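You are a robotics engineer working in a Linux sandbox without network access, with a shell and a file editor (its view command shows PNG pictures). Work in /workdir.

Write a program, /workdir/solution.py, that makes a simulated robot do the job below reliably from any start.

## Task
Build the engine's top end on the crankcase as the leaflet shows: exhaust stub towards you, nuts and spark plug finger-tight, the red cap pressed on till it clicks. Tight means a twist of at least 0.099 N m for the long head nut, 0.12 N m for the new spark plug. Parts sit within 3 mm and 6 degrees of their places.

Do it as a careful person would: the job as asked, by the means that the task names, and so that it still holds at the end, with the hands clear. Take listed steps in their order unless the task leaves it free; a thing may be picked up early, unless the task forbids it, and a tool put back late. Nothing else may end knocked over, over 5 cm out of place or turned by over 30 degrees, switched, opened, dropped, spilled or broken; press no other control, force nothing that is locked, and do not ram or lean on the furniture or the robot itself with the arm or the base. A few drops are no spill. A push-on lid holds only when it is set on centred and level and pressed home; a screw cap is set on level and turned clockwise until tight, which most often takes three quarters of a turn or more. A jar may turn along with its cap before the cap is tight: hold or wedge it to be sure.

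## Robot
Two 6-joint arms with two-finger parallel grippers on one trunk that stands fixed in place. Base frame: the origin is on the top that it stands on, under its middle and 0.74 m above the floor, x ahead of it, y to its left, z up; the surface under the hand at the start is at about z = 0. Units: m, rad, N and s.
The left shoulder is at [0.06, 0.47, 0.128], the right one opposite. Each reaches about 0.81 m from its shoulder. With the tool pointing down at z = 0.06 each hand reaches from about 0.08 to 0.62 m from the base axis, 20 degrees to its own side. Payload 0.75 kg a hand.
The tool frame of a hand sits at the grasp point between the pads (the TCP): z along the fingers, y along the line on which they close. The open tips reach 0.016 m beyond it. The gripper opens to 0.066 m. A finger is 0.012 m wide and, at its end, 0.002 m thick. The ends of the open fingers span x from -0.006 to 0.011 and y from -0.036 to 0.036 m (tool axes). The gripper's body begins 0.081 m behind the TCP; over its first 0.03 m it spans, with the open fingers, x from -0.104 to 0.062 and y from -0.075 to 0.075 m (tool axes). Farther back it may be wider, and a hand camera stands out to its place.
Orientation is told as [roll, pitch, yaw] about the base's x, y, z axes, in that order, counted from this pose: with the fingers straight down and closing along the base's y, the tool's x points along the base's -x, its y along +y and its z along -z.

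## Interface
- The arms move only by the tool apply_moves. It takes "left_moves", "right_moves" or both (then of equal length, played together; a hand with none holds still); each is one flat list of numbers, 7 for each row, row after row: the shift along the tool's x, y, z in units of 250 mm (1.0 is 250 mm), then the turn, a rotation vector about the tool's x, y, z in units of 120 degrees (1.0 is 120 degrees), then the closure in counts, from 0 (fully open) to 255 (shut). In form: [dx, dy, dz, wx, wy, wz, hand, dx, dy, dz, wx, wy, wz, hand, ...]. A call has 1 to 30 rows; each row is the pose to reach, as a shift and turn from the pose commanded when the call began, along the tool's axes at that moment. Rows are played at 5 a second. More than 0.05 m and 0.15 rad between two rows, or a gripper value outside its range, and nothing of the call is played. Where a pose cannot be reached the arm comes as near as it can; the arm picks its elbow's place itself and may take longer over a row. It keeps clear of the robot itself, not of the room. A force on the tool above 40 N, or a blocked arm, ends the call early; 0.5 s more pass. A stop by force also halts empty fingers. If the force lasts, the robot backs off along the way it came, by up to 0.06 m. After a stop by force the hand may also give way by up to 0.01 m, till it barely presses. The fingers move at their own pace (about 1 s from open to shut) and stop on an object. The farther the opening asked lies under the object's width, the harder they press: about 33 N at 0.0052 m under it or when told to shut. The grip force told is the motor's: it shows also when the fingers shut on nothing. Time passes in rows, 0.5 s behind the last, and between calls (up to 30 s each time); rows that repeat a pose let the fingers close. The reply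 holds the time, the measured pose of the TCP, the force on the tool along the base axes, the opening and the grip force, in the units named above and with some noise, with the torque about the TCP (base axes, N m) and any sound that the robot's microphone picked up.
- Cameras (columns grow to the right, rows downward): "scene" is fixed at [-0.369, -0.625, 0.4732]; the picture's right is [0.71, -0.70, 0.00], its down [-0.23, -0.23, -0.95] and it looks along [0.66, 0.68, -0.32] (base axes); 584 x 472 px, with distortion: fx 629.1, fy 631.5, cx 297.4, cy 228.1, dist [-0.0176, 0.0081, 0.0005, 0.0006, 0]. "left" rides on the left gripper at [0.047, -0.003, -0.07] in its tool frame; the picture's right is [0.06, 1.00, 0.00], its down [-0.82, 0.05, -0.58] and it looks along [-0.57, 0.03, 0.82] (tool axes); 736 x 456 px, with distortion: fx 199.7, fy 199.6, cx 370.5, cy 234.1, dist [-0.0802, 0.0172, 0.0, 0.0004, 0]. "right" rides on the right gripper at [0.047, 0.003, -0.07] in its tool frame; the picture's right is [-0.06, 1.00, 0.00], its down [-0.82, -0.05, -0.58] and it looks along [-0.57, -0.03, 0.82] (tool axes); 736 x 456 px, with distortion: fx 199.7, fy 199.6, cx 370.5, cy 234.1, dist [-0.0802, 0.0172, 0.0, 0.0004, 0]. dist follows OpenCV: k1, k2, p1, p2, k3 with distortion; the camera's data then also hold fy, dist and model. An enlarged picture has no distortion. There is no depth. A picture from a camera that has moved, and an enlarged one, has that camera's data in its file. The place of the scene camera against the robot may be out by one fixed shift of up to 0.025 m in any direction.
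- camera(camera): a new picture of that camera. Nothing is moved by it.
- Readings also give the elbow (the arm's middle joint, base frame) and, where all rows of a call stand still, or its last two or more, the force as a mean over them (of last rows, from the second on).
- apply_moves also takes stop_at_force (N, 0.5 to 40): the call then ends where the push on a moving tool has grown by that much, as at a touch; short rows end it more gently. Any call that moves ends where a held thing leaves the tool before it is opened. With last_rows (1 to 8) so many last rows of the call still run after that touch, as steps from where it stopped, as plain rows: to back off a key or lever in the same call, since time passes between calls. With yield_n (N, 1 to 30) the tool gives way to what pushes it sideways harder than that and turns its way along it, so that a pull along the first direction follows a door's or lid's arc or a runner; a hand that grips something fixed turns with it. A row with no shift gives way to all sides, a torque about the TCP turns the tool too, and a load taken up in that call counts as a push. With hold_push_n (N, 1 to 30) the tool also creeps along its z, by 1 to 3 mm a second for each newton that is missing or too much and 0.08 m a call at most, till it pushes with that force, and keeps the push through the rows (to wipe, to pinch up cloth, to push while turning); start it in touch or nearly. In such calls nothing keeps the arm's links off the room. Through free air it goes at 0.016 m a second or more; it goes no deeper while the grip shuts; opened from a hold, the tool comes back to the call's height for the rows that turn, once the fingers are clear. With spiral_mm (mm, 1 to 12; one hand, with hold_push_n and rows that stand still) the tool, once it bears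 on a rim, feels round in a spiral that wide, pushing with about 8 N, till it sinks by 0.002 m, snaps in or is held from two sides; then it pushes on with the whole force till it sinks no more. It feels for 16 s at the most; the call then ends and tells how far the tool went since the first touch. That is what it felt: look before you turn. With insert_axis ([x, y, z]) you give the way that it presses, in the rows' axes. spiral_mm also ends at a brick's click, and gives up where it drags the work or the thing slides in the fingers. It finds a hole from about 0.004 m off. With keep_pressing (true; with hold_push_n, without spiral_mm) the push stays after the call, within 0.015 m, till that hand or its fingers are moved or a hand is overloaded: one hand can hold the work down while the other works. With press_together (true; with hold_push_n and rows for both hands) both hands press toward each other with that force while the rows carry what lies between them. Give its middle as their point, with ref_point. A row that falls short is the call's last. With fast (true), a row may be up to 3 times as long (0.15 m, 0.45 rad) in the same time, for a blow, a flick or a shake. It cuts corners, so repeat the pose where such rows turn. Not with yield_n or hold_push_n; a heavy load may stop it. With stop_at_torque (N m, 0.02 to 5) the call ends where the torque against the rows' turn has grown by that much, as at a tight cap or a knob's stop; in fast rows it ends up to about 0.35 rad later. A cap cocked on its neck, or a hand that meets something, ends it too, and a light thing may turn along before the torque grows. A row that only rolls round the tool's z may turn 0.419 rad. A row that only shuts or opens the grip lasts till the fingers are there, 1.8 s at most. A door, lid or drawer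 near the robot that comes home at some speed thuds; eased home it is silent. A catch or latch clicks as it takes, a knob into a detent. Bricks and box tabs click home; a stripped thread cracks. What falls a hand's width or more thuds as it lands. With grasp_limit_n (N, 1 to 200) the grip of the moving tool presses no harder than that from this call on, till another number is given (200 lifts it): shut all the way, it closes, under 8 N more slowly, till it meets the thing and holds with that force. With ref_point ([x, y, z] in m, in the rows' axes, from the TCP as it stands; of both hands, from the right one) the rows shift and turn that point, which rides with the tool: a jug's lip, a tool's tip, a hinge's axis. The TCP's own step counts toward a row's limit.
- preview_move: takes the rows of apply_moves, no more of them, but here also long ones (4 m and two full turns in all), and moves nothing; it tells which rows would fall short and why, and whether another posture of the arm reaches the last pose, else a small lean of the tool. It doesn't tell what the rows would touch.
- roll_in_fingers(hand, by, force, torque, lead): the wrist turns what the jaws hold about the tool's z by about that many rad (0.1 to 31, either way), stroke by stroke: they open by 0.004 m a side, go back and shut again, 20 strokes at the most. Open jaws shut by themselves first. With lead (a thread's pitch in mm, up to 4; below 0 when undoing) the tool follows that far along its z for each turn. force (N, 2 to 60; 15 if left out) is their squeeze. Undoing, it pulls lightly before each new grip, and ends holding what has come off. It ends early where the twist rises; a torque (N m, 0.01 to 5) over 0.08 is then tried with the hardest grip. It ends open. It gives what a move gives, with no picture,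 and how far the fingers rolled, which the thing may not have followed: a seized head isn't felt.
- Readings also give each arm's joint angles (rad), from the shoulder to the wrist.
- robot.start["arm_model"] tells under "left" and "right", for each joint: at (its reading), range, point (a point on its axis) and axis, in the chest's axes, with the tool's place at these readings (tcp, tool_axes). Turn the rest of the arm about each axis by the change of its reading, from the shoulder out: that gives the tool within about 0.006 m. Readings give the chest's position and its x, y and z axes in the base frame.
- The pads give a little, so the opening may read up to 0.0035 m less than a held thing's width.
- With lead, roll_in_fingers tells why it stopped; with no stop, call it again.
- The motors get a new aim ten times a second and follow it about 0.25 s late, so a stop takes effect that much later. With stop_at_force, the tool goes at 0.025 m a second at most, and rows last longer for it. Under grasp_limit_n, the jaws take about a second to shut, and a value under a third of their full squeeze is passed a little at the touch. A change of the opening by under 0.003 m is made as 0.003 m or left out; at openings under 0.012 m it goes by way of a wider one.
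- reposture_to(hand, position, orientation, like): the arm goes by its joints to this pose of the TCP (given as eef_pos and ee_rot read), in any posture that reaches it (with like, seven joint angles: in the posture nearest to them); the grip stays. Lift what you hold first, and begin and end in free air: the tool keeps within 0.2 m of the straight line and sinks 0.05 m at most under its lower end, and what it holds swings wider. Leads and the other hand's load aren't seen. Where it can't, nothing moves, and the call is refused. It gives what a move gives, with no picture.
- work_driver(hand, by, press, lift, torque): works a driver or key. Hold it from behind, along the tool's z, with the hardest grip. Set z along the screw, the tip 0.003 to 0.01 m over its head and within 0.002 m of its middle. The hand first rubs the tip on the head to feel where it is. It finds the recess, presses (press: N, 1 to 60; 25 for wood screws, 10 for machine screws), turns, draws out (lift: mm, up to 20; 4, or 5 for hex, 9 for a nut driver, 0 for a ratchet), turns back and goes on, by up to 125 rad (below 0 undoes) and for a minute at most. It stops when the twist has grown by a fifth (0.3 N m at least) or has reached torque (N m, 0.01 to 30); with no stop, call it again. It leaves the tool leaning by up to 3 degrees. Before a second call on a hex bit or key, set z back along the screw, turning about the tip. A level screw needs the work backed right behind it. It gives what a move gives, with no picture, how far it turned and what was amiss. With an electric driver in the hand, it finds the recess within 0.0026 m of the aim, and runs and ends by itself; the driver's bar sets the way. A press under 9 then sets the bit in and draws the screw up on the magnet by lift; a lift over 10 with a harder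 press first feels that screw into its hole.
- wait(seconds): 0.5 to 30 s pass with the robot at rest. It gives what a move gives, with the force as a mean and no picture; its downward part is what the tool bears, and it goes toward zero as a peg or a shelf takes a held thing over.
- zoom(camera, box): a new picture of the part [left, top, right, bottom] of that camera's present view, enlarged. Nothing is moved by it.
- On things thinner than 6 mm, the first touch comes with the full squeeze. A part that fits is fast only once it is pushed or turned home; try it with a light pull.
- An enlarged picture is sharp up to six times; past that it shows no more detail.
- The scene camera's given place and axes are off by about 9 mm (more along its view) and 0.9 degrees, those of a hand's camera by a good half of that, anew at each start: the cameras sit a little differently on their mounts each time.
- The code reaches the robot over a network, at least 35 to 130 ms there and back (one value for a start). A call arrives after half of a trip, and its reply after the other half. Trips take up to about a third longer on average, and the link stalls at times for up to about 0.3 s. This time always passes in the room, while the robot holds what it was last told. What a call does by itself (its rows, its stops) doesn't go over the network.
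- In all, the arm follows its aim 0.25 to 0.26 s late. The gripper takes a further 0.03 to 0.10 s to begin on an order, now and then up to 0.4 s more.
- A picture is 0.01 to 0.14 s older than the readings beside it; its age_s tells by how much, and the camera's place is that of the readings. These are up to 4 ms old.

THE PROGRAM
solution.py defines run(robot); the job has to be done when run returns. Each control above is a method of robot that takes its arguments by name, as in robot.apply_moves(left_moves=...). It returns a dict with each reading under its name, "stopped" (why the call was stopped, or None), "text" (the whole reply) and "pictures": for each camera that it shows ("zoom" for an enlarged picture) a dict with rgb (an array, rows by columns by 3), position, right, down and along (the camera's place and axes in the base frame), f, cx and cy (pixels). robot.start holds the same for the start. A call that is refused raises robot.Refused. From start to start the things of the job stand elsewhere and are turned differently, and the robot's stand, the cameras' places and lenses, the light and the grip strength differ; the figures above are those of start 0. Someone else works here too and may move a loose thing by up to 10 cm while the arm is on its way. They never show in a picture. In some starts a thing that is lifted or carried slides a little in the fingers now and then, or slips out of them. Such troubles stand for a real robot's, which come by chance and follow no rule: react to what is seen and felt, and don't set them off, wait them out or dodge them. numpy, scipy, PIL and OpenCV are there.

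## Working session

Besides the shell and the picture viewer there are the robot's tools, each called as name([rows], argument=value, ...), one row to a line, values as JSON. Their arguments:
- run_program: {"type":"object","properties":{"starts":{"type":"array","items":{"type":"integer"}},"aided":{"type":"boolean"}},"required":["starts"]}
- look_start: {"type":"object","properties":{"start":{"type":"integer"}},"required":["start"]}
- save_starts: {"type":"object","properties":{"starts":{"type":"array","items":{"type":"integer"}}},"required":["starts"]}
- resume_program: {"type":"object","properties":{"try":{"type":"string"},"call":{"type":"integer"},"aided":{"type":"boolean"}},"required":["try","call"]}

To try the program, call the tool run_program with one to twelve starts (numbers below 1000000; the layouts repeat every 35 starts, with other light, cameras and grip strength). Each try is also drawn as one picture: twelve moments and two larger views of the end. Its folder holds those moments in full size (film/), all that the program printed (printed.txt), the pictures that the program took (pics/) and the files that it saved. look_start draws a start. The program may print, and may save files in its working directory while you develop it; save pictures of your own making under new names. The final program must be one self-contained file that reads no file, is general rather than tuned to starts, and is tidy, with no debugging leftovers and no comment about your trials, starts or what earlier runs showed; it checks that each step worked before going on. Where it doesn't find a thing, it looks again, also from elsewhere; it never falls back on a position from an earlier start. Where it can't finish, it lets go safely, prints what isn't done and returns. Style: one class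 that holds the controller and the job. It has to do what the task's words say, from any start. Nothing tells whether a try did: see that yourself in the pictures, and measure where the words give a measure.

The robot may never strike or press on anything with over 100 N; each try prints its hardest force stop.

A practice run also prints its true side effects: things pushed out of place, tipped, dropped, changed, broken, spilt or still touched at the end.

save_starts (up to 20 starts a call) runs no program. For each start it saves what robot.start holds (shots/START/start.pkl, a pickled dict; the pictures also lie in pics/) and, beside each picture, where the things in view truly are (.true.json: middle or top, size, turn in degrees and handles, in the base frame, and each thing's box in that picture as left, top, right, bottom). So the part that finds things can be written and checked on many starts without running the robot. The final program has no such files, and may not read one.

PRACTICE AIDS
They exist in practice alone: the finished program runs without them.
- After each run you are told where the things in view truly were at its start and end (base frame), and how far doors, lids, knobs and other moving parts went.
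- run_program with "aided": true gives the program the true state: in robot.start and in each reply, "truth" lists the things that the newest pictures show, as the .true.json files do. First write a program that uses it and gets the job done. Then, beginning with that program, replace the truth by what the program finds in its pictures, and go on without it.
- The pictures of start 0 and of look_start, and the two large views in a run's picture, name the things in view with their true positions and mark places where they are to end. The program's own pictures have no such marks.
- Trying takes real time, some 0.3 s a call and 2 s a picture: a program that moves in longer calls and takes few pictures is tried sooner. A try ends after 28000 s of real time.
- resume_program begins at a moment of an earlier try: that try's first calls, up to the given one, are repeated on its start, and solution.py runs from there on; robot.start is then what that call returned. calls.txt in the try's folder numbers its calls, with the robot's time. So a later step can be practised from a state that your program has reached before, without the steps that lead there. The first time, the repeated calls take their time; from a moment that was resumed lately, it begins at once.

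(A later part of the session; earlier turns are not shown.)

```bash
cd /workdir; cat src/h_hand.py
```

```text
    # ---- choosing grasps ----

    @staticmethod
    def grasp_at(place, azimuth, tilt, depth, width, cost=0.0, ahead=3, spin=0.0):
        """The tool's pose in a thing's frame that has the place between the pads, so many millimetres beyond the TCP."""
        pose = frame(np.array(place) * MM, about_z(azimuth) @ about_y(np.radians(tilt)) @ POINT_DOWN @ about_z(spin))
        return Record(pose=pose @ frame([-ahead * MM, 0, -depth * MM]), width=width * MM, opening=(width + 11) * MM, cost=cost)

    def grasps_for(self, item, tilts):
        quarters = np.arange(4) * np.pi / 2
        if item.kind in ("base gasket", "head gasket", "barrel"):
            radius, height, depths, width = (30, 62, [8], 21.5) if item.kind == "barrel" else (29.5, 1, [13, 15.5], 17)
            return [self.grasp_at([radius * np.cos(a), radius * np.sin(a), height], a + b, tilt, depth, width, abs(tilt) / 30 + depth - depths[0])
                    for a in quarters for b in quarters[1::2] for tilt in tilts for depth in depths]
        if item.kind == "head":
            return [self.grasp_at([0, 0, 25], a, tilt, 10, 31, abs(tilt) / 30) for a in quarters[::2] for tilt in tilts]
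        station, depth, width = RODS[item.kind]
        if is_upright(item) and item.kind in HEXAGONS:
            station, depth, width = HEXAGONS[item.kind]
            return [self.grasp_at([0, 0, station], a, tilt, depth, width, abs(tilt) / 30, 0) for a in BEARINGS[::4] for tilt in tilts]
        if is_upright(item):
            return [self.grasp_at([0, 0, station], a, tilt, depth + less, width, abs(tilt) / 30 + 2 * less)
                    for a in BEARINGS for tilt in tilts for less in (0, 1.6)[:1 + (item.kind == "washer")]]
        top = np.arctan2(item.pose[2, 1], item.pose[2, 0])
        holds = [(station, width + 2 * (item.kind == "nut"), 0)] + [(55, 11, 2), (18, 18.6, 1)] * (item.kind == "plug" and 90 in tilts)
        grasps = [self.grasp_at([0, 0, station], top + roll + np.pi * (tilt < 0), tilt, depth + less, width, cost + 4 * abs(roll) + less / 3)
                  for station, width, cost in holds for roll in (0, -0.25, 0.25) for less in (0, 2) for tilt in tilts if abs(tilt) > 30]
        if 90 in tilts and item.kind != "plug":
            length = 2 * item.shape.middle[2] / MM
            grasps += [self.grasp_at([0, 0, length / 2], top + roll, 90, depth + less, length, 1 + abs(roll) + less / 3, spin=spin)
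                       for roll in (0, -0.25, 0.25, -0.5, 0.5, -0.75, 0.75) for less in (0, 2) for spin in quarters[1::2]]
        return grasps

    def strain(self, hand, pose, opening, skip, rise=0.0):
        """How awkward a pose is for an arm that has to come down to it upright; infinite where it cannot."""
        q = self.reach(hand, pose) if pose[2, 2] < -0.5 else None
        above = None if q is None else self.reach_leaning(hand, shifted(pose, rise * UP), 0.04)
        if above is None:
            return np.inf
        gaps = self.gaps(hand, q, opening, skip=skip)
        if gaps.min() < 0.3 * MM:
            return np.inf
        ends = np.minimum(above - JOINT_LOW, JOINT_HIGH - above)
        failures = sum(other == hand and np.abs(q - joints).max() < 0.3 for other, joints in self.failed)
        return np.exp(-gaps / (4 * MM)).sum() * 3 + np.exp(-ends / [0.1, 0.1, 0.2, 0.3, 0.08, 0.2]) @ [2, 2, 6, 2, 2, 2] + 4 * failures

    def handiness(self, item, tilts):
        """The least strain with which an arm gets hold of a thing."""
        options = [(grasp.cost + self.strain(hand, item.pose @ grasp.pose, grasp.opening, [item]), hand, grasp)
                   for hand in SIDE for grasp in self.grasps_for(item, tilts)]
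        return next((cost for cost, hand, grasp in sorted(options, key=lambda option: option[0])
                     if cost < np.inf and self.shaft(hand, item.pose @ grasp.pose, grasp.opening, skip=[item])), np.inf)

    def attempt(self, hand, pose):
        """Notes the posture that is tried next, so that another is chosen where it fails."""
        self.trying = [(hand, self.joints_for(hand, pose))]

    def plan(self, item, goals, tilts, rise=0.0):
        """The best arm, grasp and goal for carrying a thing to one of the goals in one go, or None."""
        known, options, poses = {}, [], [item.pose]
        if item.kind in ("dowel", "nut") and not is_upright(item):
            poses.append(item.pose @ frame(item.shape.middle * 2, about_y(np.pi)))

        def strain(hand, pose, opening, rise):
            key = (hand, rise, (pose.round(4) + 0.0).tobytes())
            if key not in known:
                known[key] = self.strain(hand, pose, opening, [item], rise)
            return known[key]

        for hand in SIDE:
            for pose in poses:
                for grasp in self.grasps_for(thing(item.kind, pose), tilts):
                    cost = grasp.cost + strain(hand, pose @ grasp.pose, grasp.opening, 0.0)
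                    if cost < np.inf:
                        options.append(Record(cost=cost, hand=hand, grasp=grasp, start=pose, goal=None))
        best = None
        for option in sorted(options, key=lambda option: option.cost):
            if best is not None and option.cost > best.cost - 0.5:
                break
            costs = [strain(option.hand, goal @ option.grasp.pose, option.grasp.opening, rise) for goal in goals]
            option.cost, option.goal = option.cost + min(costs), goals[np.argmin(costs)]
            if option.cost < (np.inf if best is None else best.cost) and all(
                    self.shaft(option.hand, pose @ option.grasp.pose, option.grasp.opening, skip=[item]) for pose in (option.start, option.goal)):
                best = option
        if best:
            self.note("plan", item.kind, best.hand, round(best.cost, 2), len(known),
                      self.reach(best.hand, best.start @ best.grasp.pose).round(2), self.reach(best.hand, best.goal @ best.grasp.pose).round(2))
        return best

    # ---- looking from the hand ----

    def show(self, picture, items):
        pass

    def near(self, item, picture):
        """The other things that may hide a part of this one in a picture."""
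        eye, middle = picture.pose[:3, 3], middle_of(item)
        others = []
        loads = [self.in_hand(hand) for hand, arm in self.arms.items() if arm.held is not None and arm.held is not item]
        for other in self.things + loads:
            share = np.clip((middle_of(other) - eye) @ (middle - eye) / np.sum((middle - eye) ** 2), 0, 1)
            if other is not item and np.linalg.norm(eye + share * (middle - eye) - middle_of(other)) < other.shape.radius + item.shape.radius:
                others.append(other)
        return others

    def look_at(self, hand, item, play, reach, drops=(0,)):
        """Fits a thing to a close-up from where the hand is, trying it lower by each drop; tells whether it shows there."""
        picture = self.close_up(hand, carry(item.pose, item.shape.points), reach + 1 * MM)
        before, others, fits = item.pose, self.near(item, picture), []
        for drop in drops:
            item.pose = shifted(before, -drop * MM * UP)
            fits.append((self.fit(item, [picture], play, reach, others) - 0.008 * abs(drop), item.pose))
        item.support, item.pose = max(fits, key=lambda fit: fit[0])
        self.note("look", item.kind, [round(fit[0], 2) for fit in fits], (step_between(before @ frame(item.shape.middle), item.pose @ frame(item.shape.middle)) * 1e3).round(1))
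        self.show(picture, [item])
        if item.support < 0.2:
            item.pose = before
        return item.support >= 0.2

    def in_hand(self, hand):
        """The held thing, put where the hand has it."""
        arm = self.arms[hand]
        arm.held.pose = self.tool(hand) @ arm.grip.pose
        return arm.held

    def holds(self, hand):
        return self.arms[hand].held is not None and self.opening(hand) > 0.55 * self.arms[hand].width

    def check_hold(self, hand):
        if self.arms[hand].held is not None and not self.holds(hand):
            raise Trouble(f"the {self.arms[hand].held.kind} slipped out of the fingers")

    def look_in_hand(self, hand):
        """Checks that the thing is still held, and sees how."""
        arm = self.arms[hand]
        self.check_hold(hand)
        item = self.in_hand(hand)
        self.look_at(hand, item, freedom([1.5, 0.7, 1], [1.5, 4, 1.5], self.tool(hand)[:3, :3]), 3 * MM, (0, -3, 3, 6))
        arm.grip.pose = inverse(self.tool(hand)) @ item.pose

    def top_end(self):
        """The studs and the parts on them as one thing, with the edges that can be relied on."""
        solids, edges = [], []
        for item in [thing("studs", self.engine.pose)] + [item for item in self.things if item.fixed and item.kind in FITTINGS]:
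            pose = inverse(self.engine.pose) @ item.pose
            if carry(pose, item.shape.points)[:, 2].max() > 0.135:
                solids += [carry(pose, solid) / MM for solid in item.shape.solids]
                if item.kind in ("studs", "head"):
                    own = item.shape.edges
                    edges.append(np.c_[carry(pose, own[:, :3]) / MM, own[:, 3:6] @ pose[:3, :3].T, own[:, 6] / MM])
        return thing("studs", self.engine.pose, shape(solids, edges))

    def sight_engine(self, hand, guess):
        """Where the engine stands as this arm sees it from where it is."""
        top = self.top_end()
        top.pose = guess
        picture = self.close_up(hand, carry(top.pose, top.shape.edges[:, :3]), 4 * MM)
        load = [self.in_hand(hand)] if self.arms[hand].held is not None else []
        support = self.fit(top, [picture], freedom([2, 2, 1], [0.2, 0.2, 0.7]), 4 * MM, load)
        self.note("studs", round(support, 2), (step_between(guess @ frame([0, 0, .17]), top.pose @ frame([0, 0, .17])) * 1e3).round(1))
        self.show(picture, [top])
        return top.pose if support > 0.2 else guess

    # ---- taking up and setting down ----

    def pick(self, item, option):
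        hand, grasp, arm = option.hand, option.grasp, self.arms[option.hand]
        item.pose = option.start
        way = item.pose[:3, 2] if item.kind in LARGE else UP

        def just_clear():
            pose = item.pose @ grasp.pose
            return shifted(pose, way * (((carry(item.pose, item.shape.points) - carry(pose, [0, 0, 16 * MM])) @ way).max() + 6 * MM))

        self.attempt(hand, item.pose @ grasp.pose)
        self.set_opening(hand, grasp.opening)
        self.travel(hand, self.free_air_over(hand, just_clear())[-1])
        if not self.look_at(hand, item, self.play_of(item, 3), 7 * MM):
            raise Trouble(f"the {item.kind} is no longer where it was")
        self.glide(hand, just_clear())
        if not self.look_at(hand, item, self.play_of(item, 1.5), 4 * MM):
            raise Trouble(f"the {item.kind} is no longer where it was")
        self.settle(hand, just_clear(), sideways=1.2 * MM, upwards=2.5 * MM, tilt=0.02, tries=3)
        self.glide(hand, shifted(item.pose @ grasp.pose, 1 * MM * way))
        self.settle(hand, item.pose @ grasp.pose, [0, 0, 10 * MM], sideways=0.7 * MM, upwards=0.7 * MM)
        if (item.pose @ grasp.pose @ [0, 0, 16 * MM, 1])[2] > carry(item.pose, item.shape.points)[:, 2].max() - 2.6 * MM:
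            self.press(hand, shifted(item.pose @ grasp.pose, -2 * MM * UP), [0, 0, 16 * MM], 3)
        self.look_at(hand, item, self.play_of(item, 1), 2 * MM)
        grip = inverse(self.tool(hand)) @ item.pose
        self.set_opening(hand, 0)
        self.note("closed", self.opening(hand), (step_between(inverse(grasp.pose), grip) * 1e3).round(1))
        if not 0.68 * grasp.width < self.opening(hand) < grasp.width + 3 * MM:
            self.set_opening(hand, grasp.opening)
            raise Trouble(f"the fingers missed the {item.kind}")
        across = grip[:3, :3] @ grasp.pose[:3, 1]
        grip = frame(axes=turn(np.cross(across, [0, 1, 0]) * [1, 0, 1])) @ grip
        grip[1, 3] -= (grip @ grasp.pose)[1, 3]
        self.forget(item)
        for other in self.things:
            other.fixed |= other.kind == "holder" and np.linalg.norm(middle_of(other) - middle_of(item)) < 0.02
        arm.held, arm.grip, arm.width = item, thing(item.kind, grip), grasp.width
        arm.origin = None if is_askew(item) else item.pose
        if self.fallen is not None and self.fallen.kind == item.kind:
            self.fallen = None
        self.rise(hand)

    def let_go(self, hand):
        arm = self.arms[hand]
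        self.relax(hand)
        item = self.in_hand(hand)
        self.set_opening(hand, arm.width + 9 * MM)
        self.things.append(item)
        arm.held = arm.grip = None
        return item

    def set_down(self, hand, goal):
        arm = self.arms[hand]
        self.attempt(hand, goal @ inverse(arm.grip.pose))
        self.travel(hand, self.free_air_over(hand, goal @ inverse(arm.grip.pose))[-1])
        self.look_in_hand(hand)
        pose, foot = goal @ inverse(arm.grip.pose), arm.grip.pose[:3, 3]
        self.glide(hand, shifted(pose, 6 * MM * UP))
        self.settle(hand, shifted(pose, 4 * MM * UP), foot, sideways=3 * MM, upwards=1.5 * MM, tries=3)
        self.press(hand, shifted(pose, (self.tool(hand) - pose)[:3, 3] * [1, 1, 0]), foot, 1.5)
        item = self.let_go(hand)
        item.pose, item.merit = frame([*item.pose[:2, 3], goal[2, 3]], goal[:3, :3]), 2.0
        self.rise(hand)

    def put_back(self, hand):
        """Sets a held thing down where it was taken from or, if it lay askew there, level on a free spot."""
        arm = self.arms[hand]
        goals = [arm.origin] if arm.origin is not None else [frame([*spot, 0], about_z(yaw))
                                                             for spot in self.free_spots(arm.held) for yaw in BEARINGS[::2]]
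        self.set_down(hand, min(goals, key=lambda goal: self.strain(hand, shifted(goal, 3 * MM * UP) @ inverse(arm.grip.pose), arm.width, [])))

    def free_spots(self, item):
        """Places on the bench with room for a thing, the roomy ones between the arms first."""
        spots = np.array([(x, y, 0.005) for x in np.arange(0.08, 0.45, 0.02) for y in np.arange(-0.3, 0.36, 0.02)])
        room = np.min([distance_to(other, spots) for other in self.things if other is not item], 0) - item.shape.radius
        merit = np.where(room > 0.018, 3 * np.minimum(room, 0.06) - 0.5 * np.abs(spots[:, 1]), -np.inf)
        chosen = []
        while len(chosen) < 12 and merit.max() > -np.inf:
            chosen.append(spots[merit.argmax(), :2])
            merit[np.linalg.norm(spots[:, :2] - chosen[-1], axis=1) < 0.06] = -np.inf
        return chosen

    def relay(self, item, goals, tilts, rise):
        """The best way to set a thing down where an arm can take it on to the goals: upright, or else lying where it can be stood up."""
        spots, options = self.free_spots(item), []
        for spot in spots:
            first = self.plan(item, turned_about(frame([*spot, 0], goals[0][:3, :3]), 24 if item.kind in RODS else len(goals)), SLANTS)
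            self.forget(item)
            second = first and self.plan(thing(item.kind, first.goal), goals, tilts, rise)
            self.things.append(item)
            if second:
                first.cost += second.cost
                options.append(first)
            if len(options) >= 3 and min(option.cost for option in options) < 3 + len(options):
                break
        return min(options, key=lambda option: option.cost, default=None)

    def shift(self, item):
        """The best way to move a small thing, upright or lying as it is, to where it is easy to take, or None."""
        lying, options = not is_upright(item), []
        roll = lying * np.arctan2(item.pose[2, 1], -item.pose[2, 0])
        for spot in self.free_spots(item):
            if np.linalg.norm(spot - self.engine.pose[:2, 3]) > 0.19 and sum(map(bool, options)) < 3:
                self.forget(item)
                laid = [self.resting(item.kind, spot, yaw, lying, roll) for yaw in BEARINGS[::2]]
                goals = [other.pose for other in laid if not lying or self.handiness(other, (-45, 45)) < 4.5]
                self.things.append(item)
                options.append(goals and self.plan(item, goals, SLANTS_LYING if lying else SLANTS))
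        return min(filter(None, options), key=lambda option: option.cost, default=None)

    def fetch(self, kind, goals, tilts, rise):
        """Takes up a thing of a kind so that it can be brought to one of the goals; tells the hand and the goal."""
        for attempt in range(4):
            item = self.locate(kind)
            self.doubts.append(middle_of(item))
            direct = self.plan(item, goals, tilts, rise)
            relay = None if direct and (direct.cost < 7 + 5 * ("gasket" in kind) or attempt) else self.relay(item, goals, tilts, rise)
            if direct and (relay is None or direct.cost < relay.cost + 2):
                self.pick(item, direct)
                self.doubts.pop()
                return direct.hand, direct.goal
            if kind in RODS and (relay is None or relay.cost > 12 and not attempt):
                shift = self.shift(item)
                relay = shift if shift and (relay is None or shift.cost + 5 < relay.cost) else relay
            if relay is None:
                raise Trouble(f"no arm gets at the {kind}")
            self.pick(item, relay)
            self.doubts.pop()
            self.set_down(relay.hand, relay.goal)
        raise Trouble(f"the {kind} could not be brought within reach")

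    def shut_in(self, item):
        """Whether the barrel and the head, once on the engine, would make a small thing much harder to get at."""
        tilts, before = SLANTS if is_upright(item) else SLANTS_LYING, self.things
        self.things = before + [thing(kind, self.engine.pose @ frame(np.array(seat) * MM)) for kind, seat, _ in STEPS if kind in ("barrel", "head")]
        later = self.handiness(item, tilts)
        self.things = before
        self.note("  shut in?", item.kind, round(later, 1), later > 6 and round(self.handiness(item, tilts), 1))
        return later > 6 and later > self.handiness(item, tilts) + 1.5

    def clear_corners(self):
        """Moves aside the small things that the engine would shut in as it grows."""
        for item in self.things[:]:
            near = np.linalg.norm((middle_of(item) - self.engine.pose[:3, 3])[:2]) < 0.18
            if item.kind in RODS and not item.fixed and near and self.trust(item) > item.merit - 0.6 and self.shut_in(item):
                item = self.examine(item)
                option = item and self.shift(item)
                if option:
                    self.doubts.append(middle_of(item))
                    self.pick(item, option)
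                    self.set_down(option.hand, option.goal)
```

```bash
cd /workdir; cat src/g_move.py; cat src/a_head.py
```

```text
    # ---- keeping clear of things ----

    def reach(self, hand, pose):
        """The joint readings for a pose, or None where the arm cannot take it."""
        q = self.joints_for(hand, pose)
        return q if (q > JOINT_LOW).all() and (q < JOINT_HIGH).all() else None

    def reach_leaning(self, hand, pose, most=0.7, elbow=0.0):
        """The joint readings for a pose, with the tool leaning towards the shoulder till the elbow is bent that far."""
        axis = unit(np.cross(UP, shoulder_of(hand) - pose[:3, 3]))
        for angle in np.arange(0, most, 0.012):
            q = self.reach(hand, frame(pose[:3, 3], turn(axis * angle) @ pose[:3, :3]))
            if q is not None and q[2] >= elbow:
                return q
        return None

    def within_reach(self, hand, pose, point):
        """The pose, leaned a little about a point of its frame where the arm would else be all but straight."""
        pivot = carry(pose, point)
        axis = unit(np.cross(UP, shoulder_of(hand) - pivot))
        for angle in np.arange(0, 0.056, 0.005):
            leaned = frame(pivot, turn(axis * angle)) @ frame(-pivot) @ pose
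            if self.joints_for(hand, leaned)[2] > JOINT_LOW[2] + 0.1:
                break
        return leaned

    def gaps(self, hand, q, opening, load=None, skip=(), floor=0.0):
        """How near the arm and its load (a thing in the tool's frame) come to a floor and to each thing close by."""
        tool = self.true_tool(hand, q)
        _, elbow, wrist = linkage(hand, q + self.arms[hand].errors[:6])
        finger = FINGER_BALLS + [0, opening / 2, 0, 0]
        balls = np.r_[finger, finger * [1, -1, 1, 1], BODY_BALLS]
        if load is not None:
            balls = np.r_[balls, np.pad(carry(load.pose, load.shape.points), ((0, 0), (0, 1)))]
        points = np.r_[carry(tool, balls[:, :3]), np.linspace(wrist, elbow, 7)]
        radii = np.r_[balls[:, 3], np.full(7, 0.045)]
        gaps = [(points[:, 2] - radii).min() - floor]
        for item in self.things:
            if not any(item is other for other in skip):
                near = np.linalg.norm(points - middle_of(item), axis=1) - radii < item.shape.radius + 0.03
                if near.any():
                    gaps.append((distance_to(item, points[near]) - radii[near]).min())
        return np.array(gaps)

    def opening(self, hand):
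        return self.reading[hand + "_opening"]

    def shaft(self, hand, pose, opening, load=None, skip=(), least=0.0, straight=0.01):
        """Joint readings from a pose straight up into free air, or None where the hand comes nearer to something than it may."""
        path = []
        for rise in np.arange(0, 0.25, 8 * MM):
            elbow = min(EASY_ELBOW, path[-1][2] - 0.01) if path and rise > straight else 0.0
            path.append(self.reach_leaning(hand, shifted(pose, rise * UP), elbow=elbow))
            if path[-1] is None or self.gaps(hand, path[-1], opening, skip=skip).min() < least:
                return None
            if self.gaps(hand, path[-1], opening, load, floor=TRAVEL_FLOOR).min() > TRAVEL_GAP + 2 * MM:
                return path
        return None

    def free_air_over(self, hand, pose):
        path = self.shaft(hand, pose, self.opening(hand), self.arms[hand].grip, least=-np.inf)
        if path is None:
            raise Trouble(f"the {hand} arm has no way up from a place")
        return path

    def route(self, hand, start, goal):
        """Corners of a way between two joint readings that keeps clear of everything."""
        def gap(q):
            return self.gaps(hand, q, self.opening(hand), self.arms[hand].grip, floor=TRAVEL_FLOOR).min()

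        room = min(TRAVEL_GAP, gap(start) - 2 * MM, gap(goal) - 2 * MM)

        def clear(a, b, ample):
            count = int(np.abs(b - a) @ [0.6, 0.6, 0.45, 0.25, 0.25, 0.12] / 0.012) + 2
            shares = np.linspace(0, 1, count)[np.argsort(np.arange(count) * 0.618 % 1)]
            return all(gap(a + (b - a) * share) >= min(ample, room + 0.1 * ample * count * min(share, 1 - share)) for share in shares)

        def ways_up(q):
            higher = [self.reach_leaning(hand, shifted(self.true_tool(hand, q), rise * UP), elbow=EASY_ELBOW) for rise in (0.04, 0.1, 0.16)]
            higher = [above for above in higher if above is not None] + [np.array([q[0], -0.35, 1.75, 0, 1.6, q[5]])]
            return [higher[:count] for count in range(len(higher) + 1)] + [higher[-1:]]

        ups, downs = ways_up(start), ways_up(goal)
        ways = [[*ups[a], *downs[b][::-1]] for a, b in sorted(np.ndindex(len(ups), len(downs)), key=sum)]
        detours = np.clip((start + goal) / 2 + self.dice.normal(0, [0.3, 0.25, 0.3, 0.3, 0.3, 1.2], (150, 6)),
                          JOINT_LOW + 0.1, JOINT_HIGH - 0.1)
        detours = [[*ups[k % 2], via, *downs[k % 2][::-1]] for k, via in enumerate(detours)]
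        for ample, choice in ((2, ways), (1, ways), (1, detours), (0.5, ways), (0.5, detours)):
            for way in choice:
                if all(clear(*leg, ample * TRAVEL_GAP) for leg in zip([start, *way], [*way, goal])):
                    return [*way, goal]
        raise Trouble(f"no clear way for the {hand} arm")

    # ---- moving precisely with joints that stick ----

    def aim_for(self, hand, q, heading):
        """Where joints that move by their heading's sign have to be aimed for friction to leave them at q."""
        outreach = np.linalg.norm((linkage(hand, q)[2] - shoulder_of(hand))[:2])
        band = JOINT_BAND + JOINT_BAND_BY_OUTREACH * outreach + self.arms[hand].lag
        return q + band.mean(0) + heading * (band[1] - band[0]) / 2

    def learn_lag(self, hand, goal, heading):
        miss = goal - self.told_joints(hand)
        arm = self.arms[hand]
        arm.lag = np.clip(arm.lag + miss * np.abs(heading) * (0.4 + 0.2 * np.array([-heading, heading])), -0.016, 0.016)

    def follow(self, hand, path, pace=1.0, **options):
        """Takes the joints through a path of readings; tells why they were stopped, or None."""
        last, heading = self.told_joints(hand), np.zeros(6)
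        aims = []
        for q in path:
            moves = np.abs(q - last) > 1.5 * MM
            heading, last = np.where(moves, np.sign(q - last), heading), np.where(moves, q, last)
            aims.append(self.aim_for(hand, q, heading))
        return self.play(hand, self.rows_along(hand, aims, pace), **options)

    def move(self, hand, path):
        """Follows a path to its end. Friction in a stretched arm can read as a push, so such an arm may go on after a stop."""
        for _ in range(4):
            corners = np.array([self.told_joints(hand), *path])
            stopped = self.follow(hand, path)
            if not stopped:
                return
            self.relax(hand)
            self.check_hold(hand)
            if self.told_joints(hand)[2] > EASY_ELBOW + 0.1:
                break
            away = np.linalg.norm(corners - self.told_joints(hand), axis=1)
            path = path[np.argmin(away[:-1] + away[1:] - np.linalg.norm(np.diff(corners, axis=0), axis=1)):]
        raise Trouble(f"the {hand} arm was stopped on its way")

    def travel(self, hand, goal):
        """Takes an arm through free air, with the other one out of its way."""
        self.park(OTHER[hand])
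        self.move(hand, self.route(hand, self.told_joints(hand), goal))

    def park(self, hand):
        if np.linalg.norm(self.tool(hand)[:3, 3] - self.park_pose(hand)[:3, 3]) > 0.05:
            self.move(hand, self.route(hand, self.told_joints(hand), self.reach(hand, self.park_pose(hand))))

    def rise(self, hand):
        within = np.clip(self.told_joints(hand), JOINT_LOW + 0.02, JOINT_HIGH - 0.02)
        self.move(hand, self.free_air_over(hand, self.true_tool(hand, within)))

    def descend(self, hand, pose):
        """Travels to the free air over a pose and comes straight down to it."""
        path = self.free_air_over(hand, pose)
        self.travel(hand, path[-1])
        if len(path) > 1:
            self.move(hand, path[-2::-1])

    def correction(self, hand, pose, point, tolerance):
        """What is amiss with the tool's pose, in tolerances, and the joints' change that mends it with the fewest big joints."""
        q, at = self.told_joints(hand), frame(point)
        now = self.tool(hand) @ at
        miss = step_between(now, pose @ at) / tolerance
        slopes = np.array([step_between(now, self.true_tool(hand, q + d) @ at) / tolerance for d in 1e-4 * np.eye(6)]).T / 1e-4
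        for joints in ([3, 4, 5], [0, 3, 4, 5], [0, 2, 3, 4, 5], [0, 1, 2, 3, 4, 5]):
            change = np.zeros(6)
            part = slopes[:, joints]
            change[joints] = np.linalg.solve(part.T @ part + 400 * np.eye(len(joints)), part.T @ miss)
            if np.linalg.norm(slopes @ change - miss) < 0.8:
                break
        return miss, np.clip(q + change, JOINT_LOW, JOINT_HIGH) - q

    def step_joints(self, hand, change, learn=True):
        heading = np.sign(change) * (np.abs(change) > 1.0 * MM)
        goal = self.told_joints(hand) + change
        self.anchor(hand, self.aim_for(hand, goal, heading))
        if learn:
            self.learn_lag(hand, goal, heading)

    def relax(self, hand):
        """Aims the joints where they stand, so that the tool presses no more."""
        self.step_joints(hand, np.zeros(6))

    def settle(self, hand, pose, point=(0, 0, 0), sideways=0.5 * MM, upwards=1.0 * MM, tilt=0.012, tries=8):
        """Brings the tool to a pose, minding most where a point of its frame lies; tells what is amiss, in tolerances."""
        tolerance = np.array([sideways, sideways, upwards, tilt, tilt, tilt])
        for attempt in range(tries + 1):
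            miss, change = self.correction(hand, pose, point, tolerance)
            if np.linalg.norm(miss) < 1.2 + 0.08 * attempt or attempt == tries:
                self.note("  settled", attempt, (miss * tolerance * 1e3).round(1))
                return np.linalg.norm(miss)
            if np.abs(change).max() > 0.08:
                self.glide(hand, pose)
            else:
                self.step_joints(hand, change)

    def line_to(self, hand, pose):
        """Joint readings that take the tool straight to a pose."""
        now = self.tool(hand)
        step = step_between(now, pose)
        count = int(np.linalg.norm(step[:3]) / (6 * MM)) + 1
        path = [self.reach_leaning(hand, nudged(now, step * (k + 1) / count)) for k in range(count)]
        if any(q is None for q in path):
            raise Trouble(f"a place is out of the {hand} arm's reach")
        return path

    def glide(self, hand, pose):
        self.move(hand, self.line_to(hand, pose))

    def press(self, hand, pose, point, force):
        """Moves the tool to a pose and bears down there with a point of its frame; tells how far above the pose that stays."""
        path = self.line_to(hand, pose)
        heights = [carry(self.true_tool(hand, path[-1] + d), point)[2] for d in 1e-4 * np.eye(7, 6)]
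        give = force * (heights[-1] - np.array(heights[:6])) / 1e-4 / JOINT_STIFFNESS
        self.follow(hand, path + [path[-1] + give * share for share in np.linspace(0, 1, 2 + int(force / 5))[1:]] + [path[-1] + give])
        miss = carry(self.tool(hand), point) - carry(pose, point)
        self.note("  pressed", force, (miss * 1e3).round(1), self.reading[hand + "_ft_force"], self.heard)
        return miss[2]

    def set_opening(self, hand, opening, **options):
        arm = self.arms[hand]
        closure = float(np.clip(255 * (1 - opening / FULL_OPENING), 0, 255))
        if closure != arm.closure:
            arm.closure = closure
            self.order(self.robot.apply_moves, **{hand + "_moves": [0.0] * 6 + [closure]}, **options)

"""Builds the top end of a two-stroke engine on its crankcase with two arms."""
from types import SimpleNamespace as Record

import cv2
import numpy as np
import scipy.sparse.linalg
from scipy import sparse
from scipy.spatial.transform import Rotation

MM = 0.001
UP = np.array([0.0, 0.0, 1.0])
POINT_DOWN = np.diag([-1.0, 1.0, -1.0])
SIDE = {"left": 1.0, "right": -1.0}
BENCH_AREA = (-0.06, 0.68, -0.50, 0.60)
STEEL_TINT = np.array([0.21, 0.14])
OTHER = {"left": "right", "right": "left"}

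# The arm: link lengths, joint ranges and the slack that friction leaves in each joint.
UPPER_ARM = np.array([0.06, 0.0, 0.3])
FOREARM = 0.3
HAND = 0.2
JOINT_LOW = np.array([-3.0, -1.75, 0.42, -2.95, 0.2, -2.97])
JOINT_HIGH = np.array([3.0, 1.18, 3.0, 2.95, 2.16, 2.97])
JOINT_BAND = np.array([[-4, -2, -15, -4.5, -7, -5], [3.5, 10, 7, 3.5, 6, 6]]) * MM
JOINT_BAND_BY_OUTREACH = np.array([[0, -0.092, 0, 0, 0, 0], [0, -0.035, 0, 0, 0, 0]])
JOINT_STIFFNESS = np.array([130, 263, 350, 68, 250, 20])
EASY_ELBOW = 0.85
STROKE = 2.8
WRIST_FRICTION = 0.08
FULL_OPENING = 0.066
TRAVEL_GAP = 0.012
TRAVEL_FLOOR = 0.07
# How far an arm may differ from its drawing: joint offsets, camera mount, sag, shift and tilt of its base.
ERROR_SPREAD = np.array([0.03] * 6 + [0.006] * 3 + [0.009] * 3 + [0.004] * 3 + [0.002] * 3 + [0.006] * 2)


class Trouble(Exception):
    """A step did not work out."""


def unit(v):
    v = np.asarray(v, float)
    return v / np.maximum(np.linalg.norm(v, axis=-1, keepdims=True), 1e-12)


def turn(vector):
    return cv2.Rodrigues(np.asarray(vector, float))[0]


def turn_of(matrix):
    return Rotation.from_matrix(matrix).as_rotvec()


def about_y(angle):
    c, s = np.cos(angle), np.sin(angle)
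    return np.array([[c, 0, s], [0, 1.0, 0], [-s, 0, c]])


def about_z(angle):
    c, s = np.cos(angle), np.sin(angle)
    return np.array([[c, -s, 0], [s, c, 0], [0, 0, 1.0]])


def frame(position=(0, 0, 0), axes=None):
    pose = np.eye(4)
    pose[:3, 3] = position
    if axes is not None:
        pose[:3, :3] = axes
    return pose


def inverse(pose):
    return frame(-pose[:3, :3].T @ pose[:3, 3], pose[:3, :3].T)


def carry(pose, points):
    """Points given in the frame `pose`, told in the frame that `pose` is given in."""
    return np.asarray(points) @ pose[:3, :3].T + pose[:3, 3]


def nudged(pose, step):
    """The pose shifted by step[:3] and turned about its own origin by step[3:], in outer axes."""
    return frame(pose[:3, 3] + step[:3], turn(step[3:]) @ pose[:3, :3])


def shifted(pose, shift):
    return frame(pose[:3, 3] + shift, pose[:3, :3])


def levelled(pose):
    return frame(pose[:3, 3], about_z(np.arctan2(pose[1, 0], pose[0, 0])))


def step_between(start, end):
    return np.r_[end[:3, 3] - start[:3, 3], turn_of(end[:3, :3] @ start[:3, :3].T)]


def freedom(shifts, turns, axes=np.eye(3)):
    """How far a pose may be off, as columns of steps: millimetres along the axes, degrees about them."""
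    return np.kron(np.eye(2), axes) * np.r_[np.array(shifts) * MM, np.radians(turns)]


def shoulder_of(hand):
    return np.array([0.06, 0.47 * SIDE[hand], 0.128])


def linkage(hand, q):
    """The tool's pose, the elbow and the wrist at the joint angles q."""
    upper = about_z(q[0]) @ about_y(q[1])
    elbow = shoulder_of(hand) + upper @ UPPER_ARM
    fore = upper @ about_y(q[2])
    wrist = elbow + fore[:, 2] * FOREARM
    axes = fore @ about_z(q[3]) @ about_y(q[4]) @ about_z(q[5])
    return frame(wrist + axes[:, 2] * HAND, axes), elbow, wrist


def tool_at(hand, q):
    return linkage(hand, q)[0]


def joints_at(hand, pose):
    """Joint angles for a tool pose, elbow up; beyond reach, the arm is stretched towards it."""
    w = pose[:3, 3] - pose[:3, 2] * HAND - shoulder_of(hand)
    upper, crook = np.linalg.norm(UPPER_ARM), np.arctan2(UPPER_ARM[0], UPPER_ARM[2])
    bend = np.arccos(np.clip((w @ w - upper ** 2 - FOREARM ** 2) / (2 * upper * FOREARM), -1, 1))
    heading = np.arctan2(w[1], w[0])
    lean = (np.arctan2(np.hypot(w[0], w[1]), w[2]) - crook
            - np.arctan2(FOREARM * np.sin(bend), upper + FOREARM * np.cos(bend)))
    rest = (about_z(heading) @ about_y(lean + bend + crook)).T @ pose[:3, :3]
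    return np.array([heading, lean, bend + crook, np.arctan2(rest[1, 2], rest[0, 2]),
                     np.arccos(np.clip(rest[2, 2], -1, 1)), np.arctan2(rest[2, 1], -rest[2, 0])])


def project(picture, points):
    """Pixels at which points of the base frame show in a picture."""
    local = (points - picture.pose[:3, 3]) @ picture.pose[:3, :3]
    depth = np.maximum(local[..., 2], 1e-3)
    u, v = local[..., 0] / depth, local[..., 1] / depth
    if picture.dist is not None:
        k1, k2, p1, p2, _ = picture.dist
        r2 = np.minimum(u * u + v * v, 1e3)
        radial = 1 + k1 * r2 + k2 * r2 * r2
        u, v = (u * radial + 2 * p1 * u * v + p2 * (r2 + 2 * u * u),
                v * radial + p1 * (r2 + 2 * v * v) + 2 * p2 * u * v)
    return np.stack([u * picture.fx + picture.cx, v * picture.fy + picture.cy], -1)


def sample(image, pixels, border=cv2.BORDER_CONSTANT):
    pixels = np.clip(pixels, -1e4, 1e4).astype(np.float32)
    return cv2.remap(image, pixels[..., 0], pixels[..., 1], cv2.INTER_LINEAR, borderMode=border)


def peak_offset(before, peak, after):
    """Where between three samples a parabola through them peaks."""
    return 0.5 * (before - after) / np.minimum(before - 2 * peak + after, -1e-9)
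```

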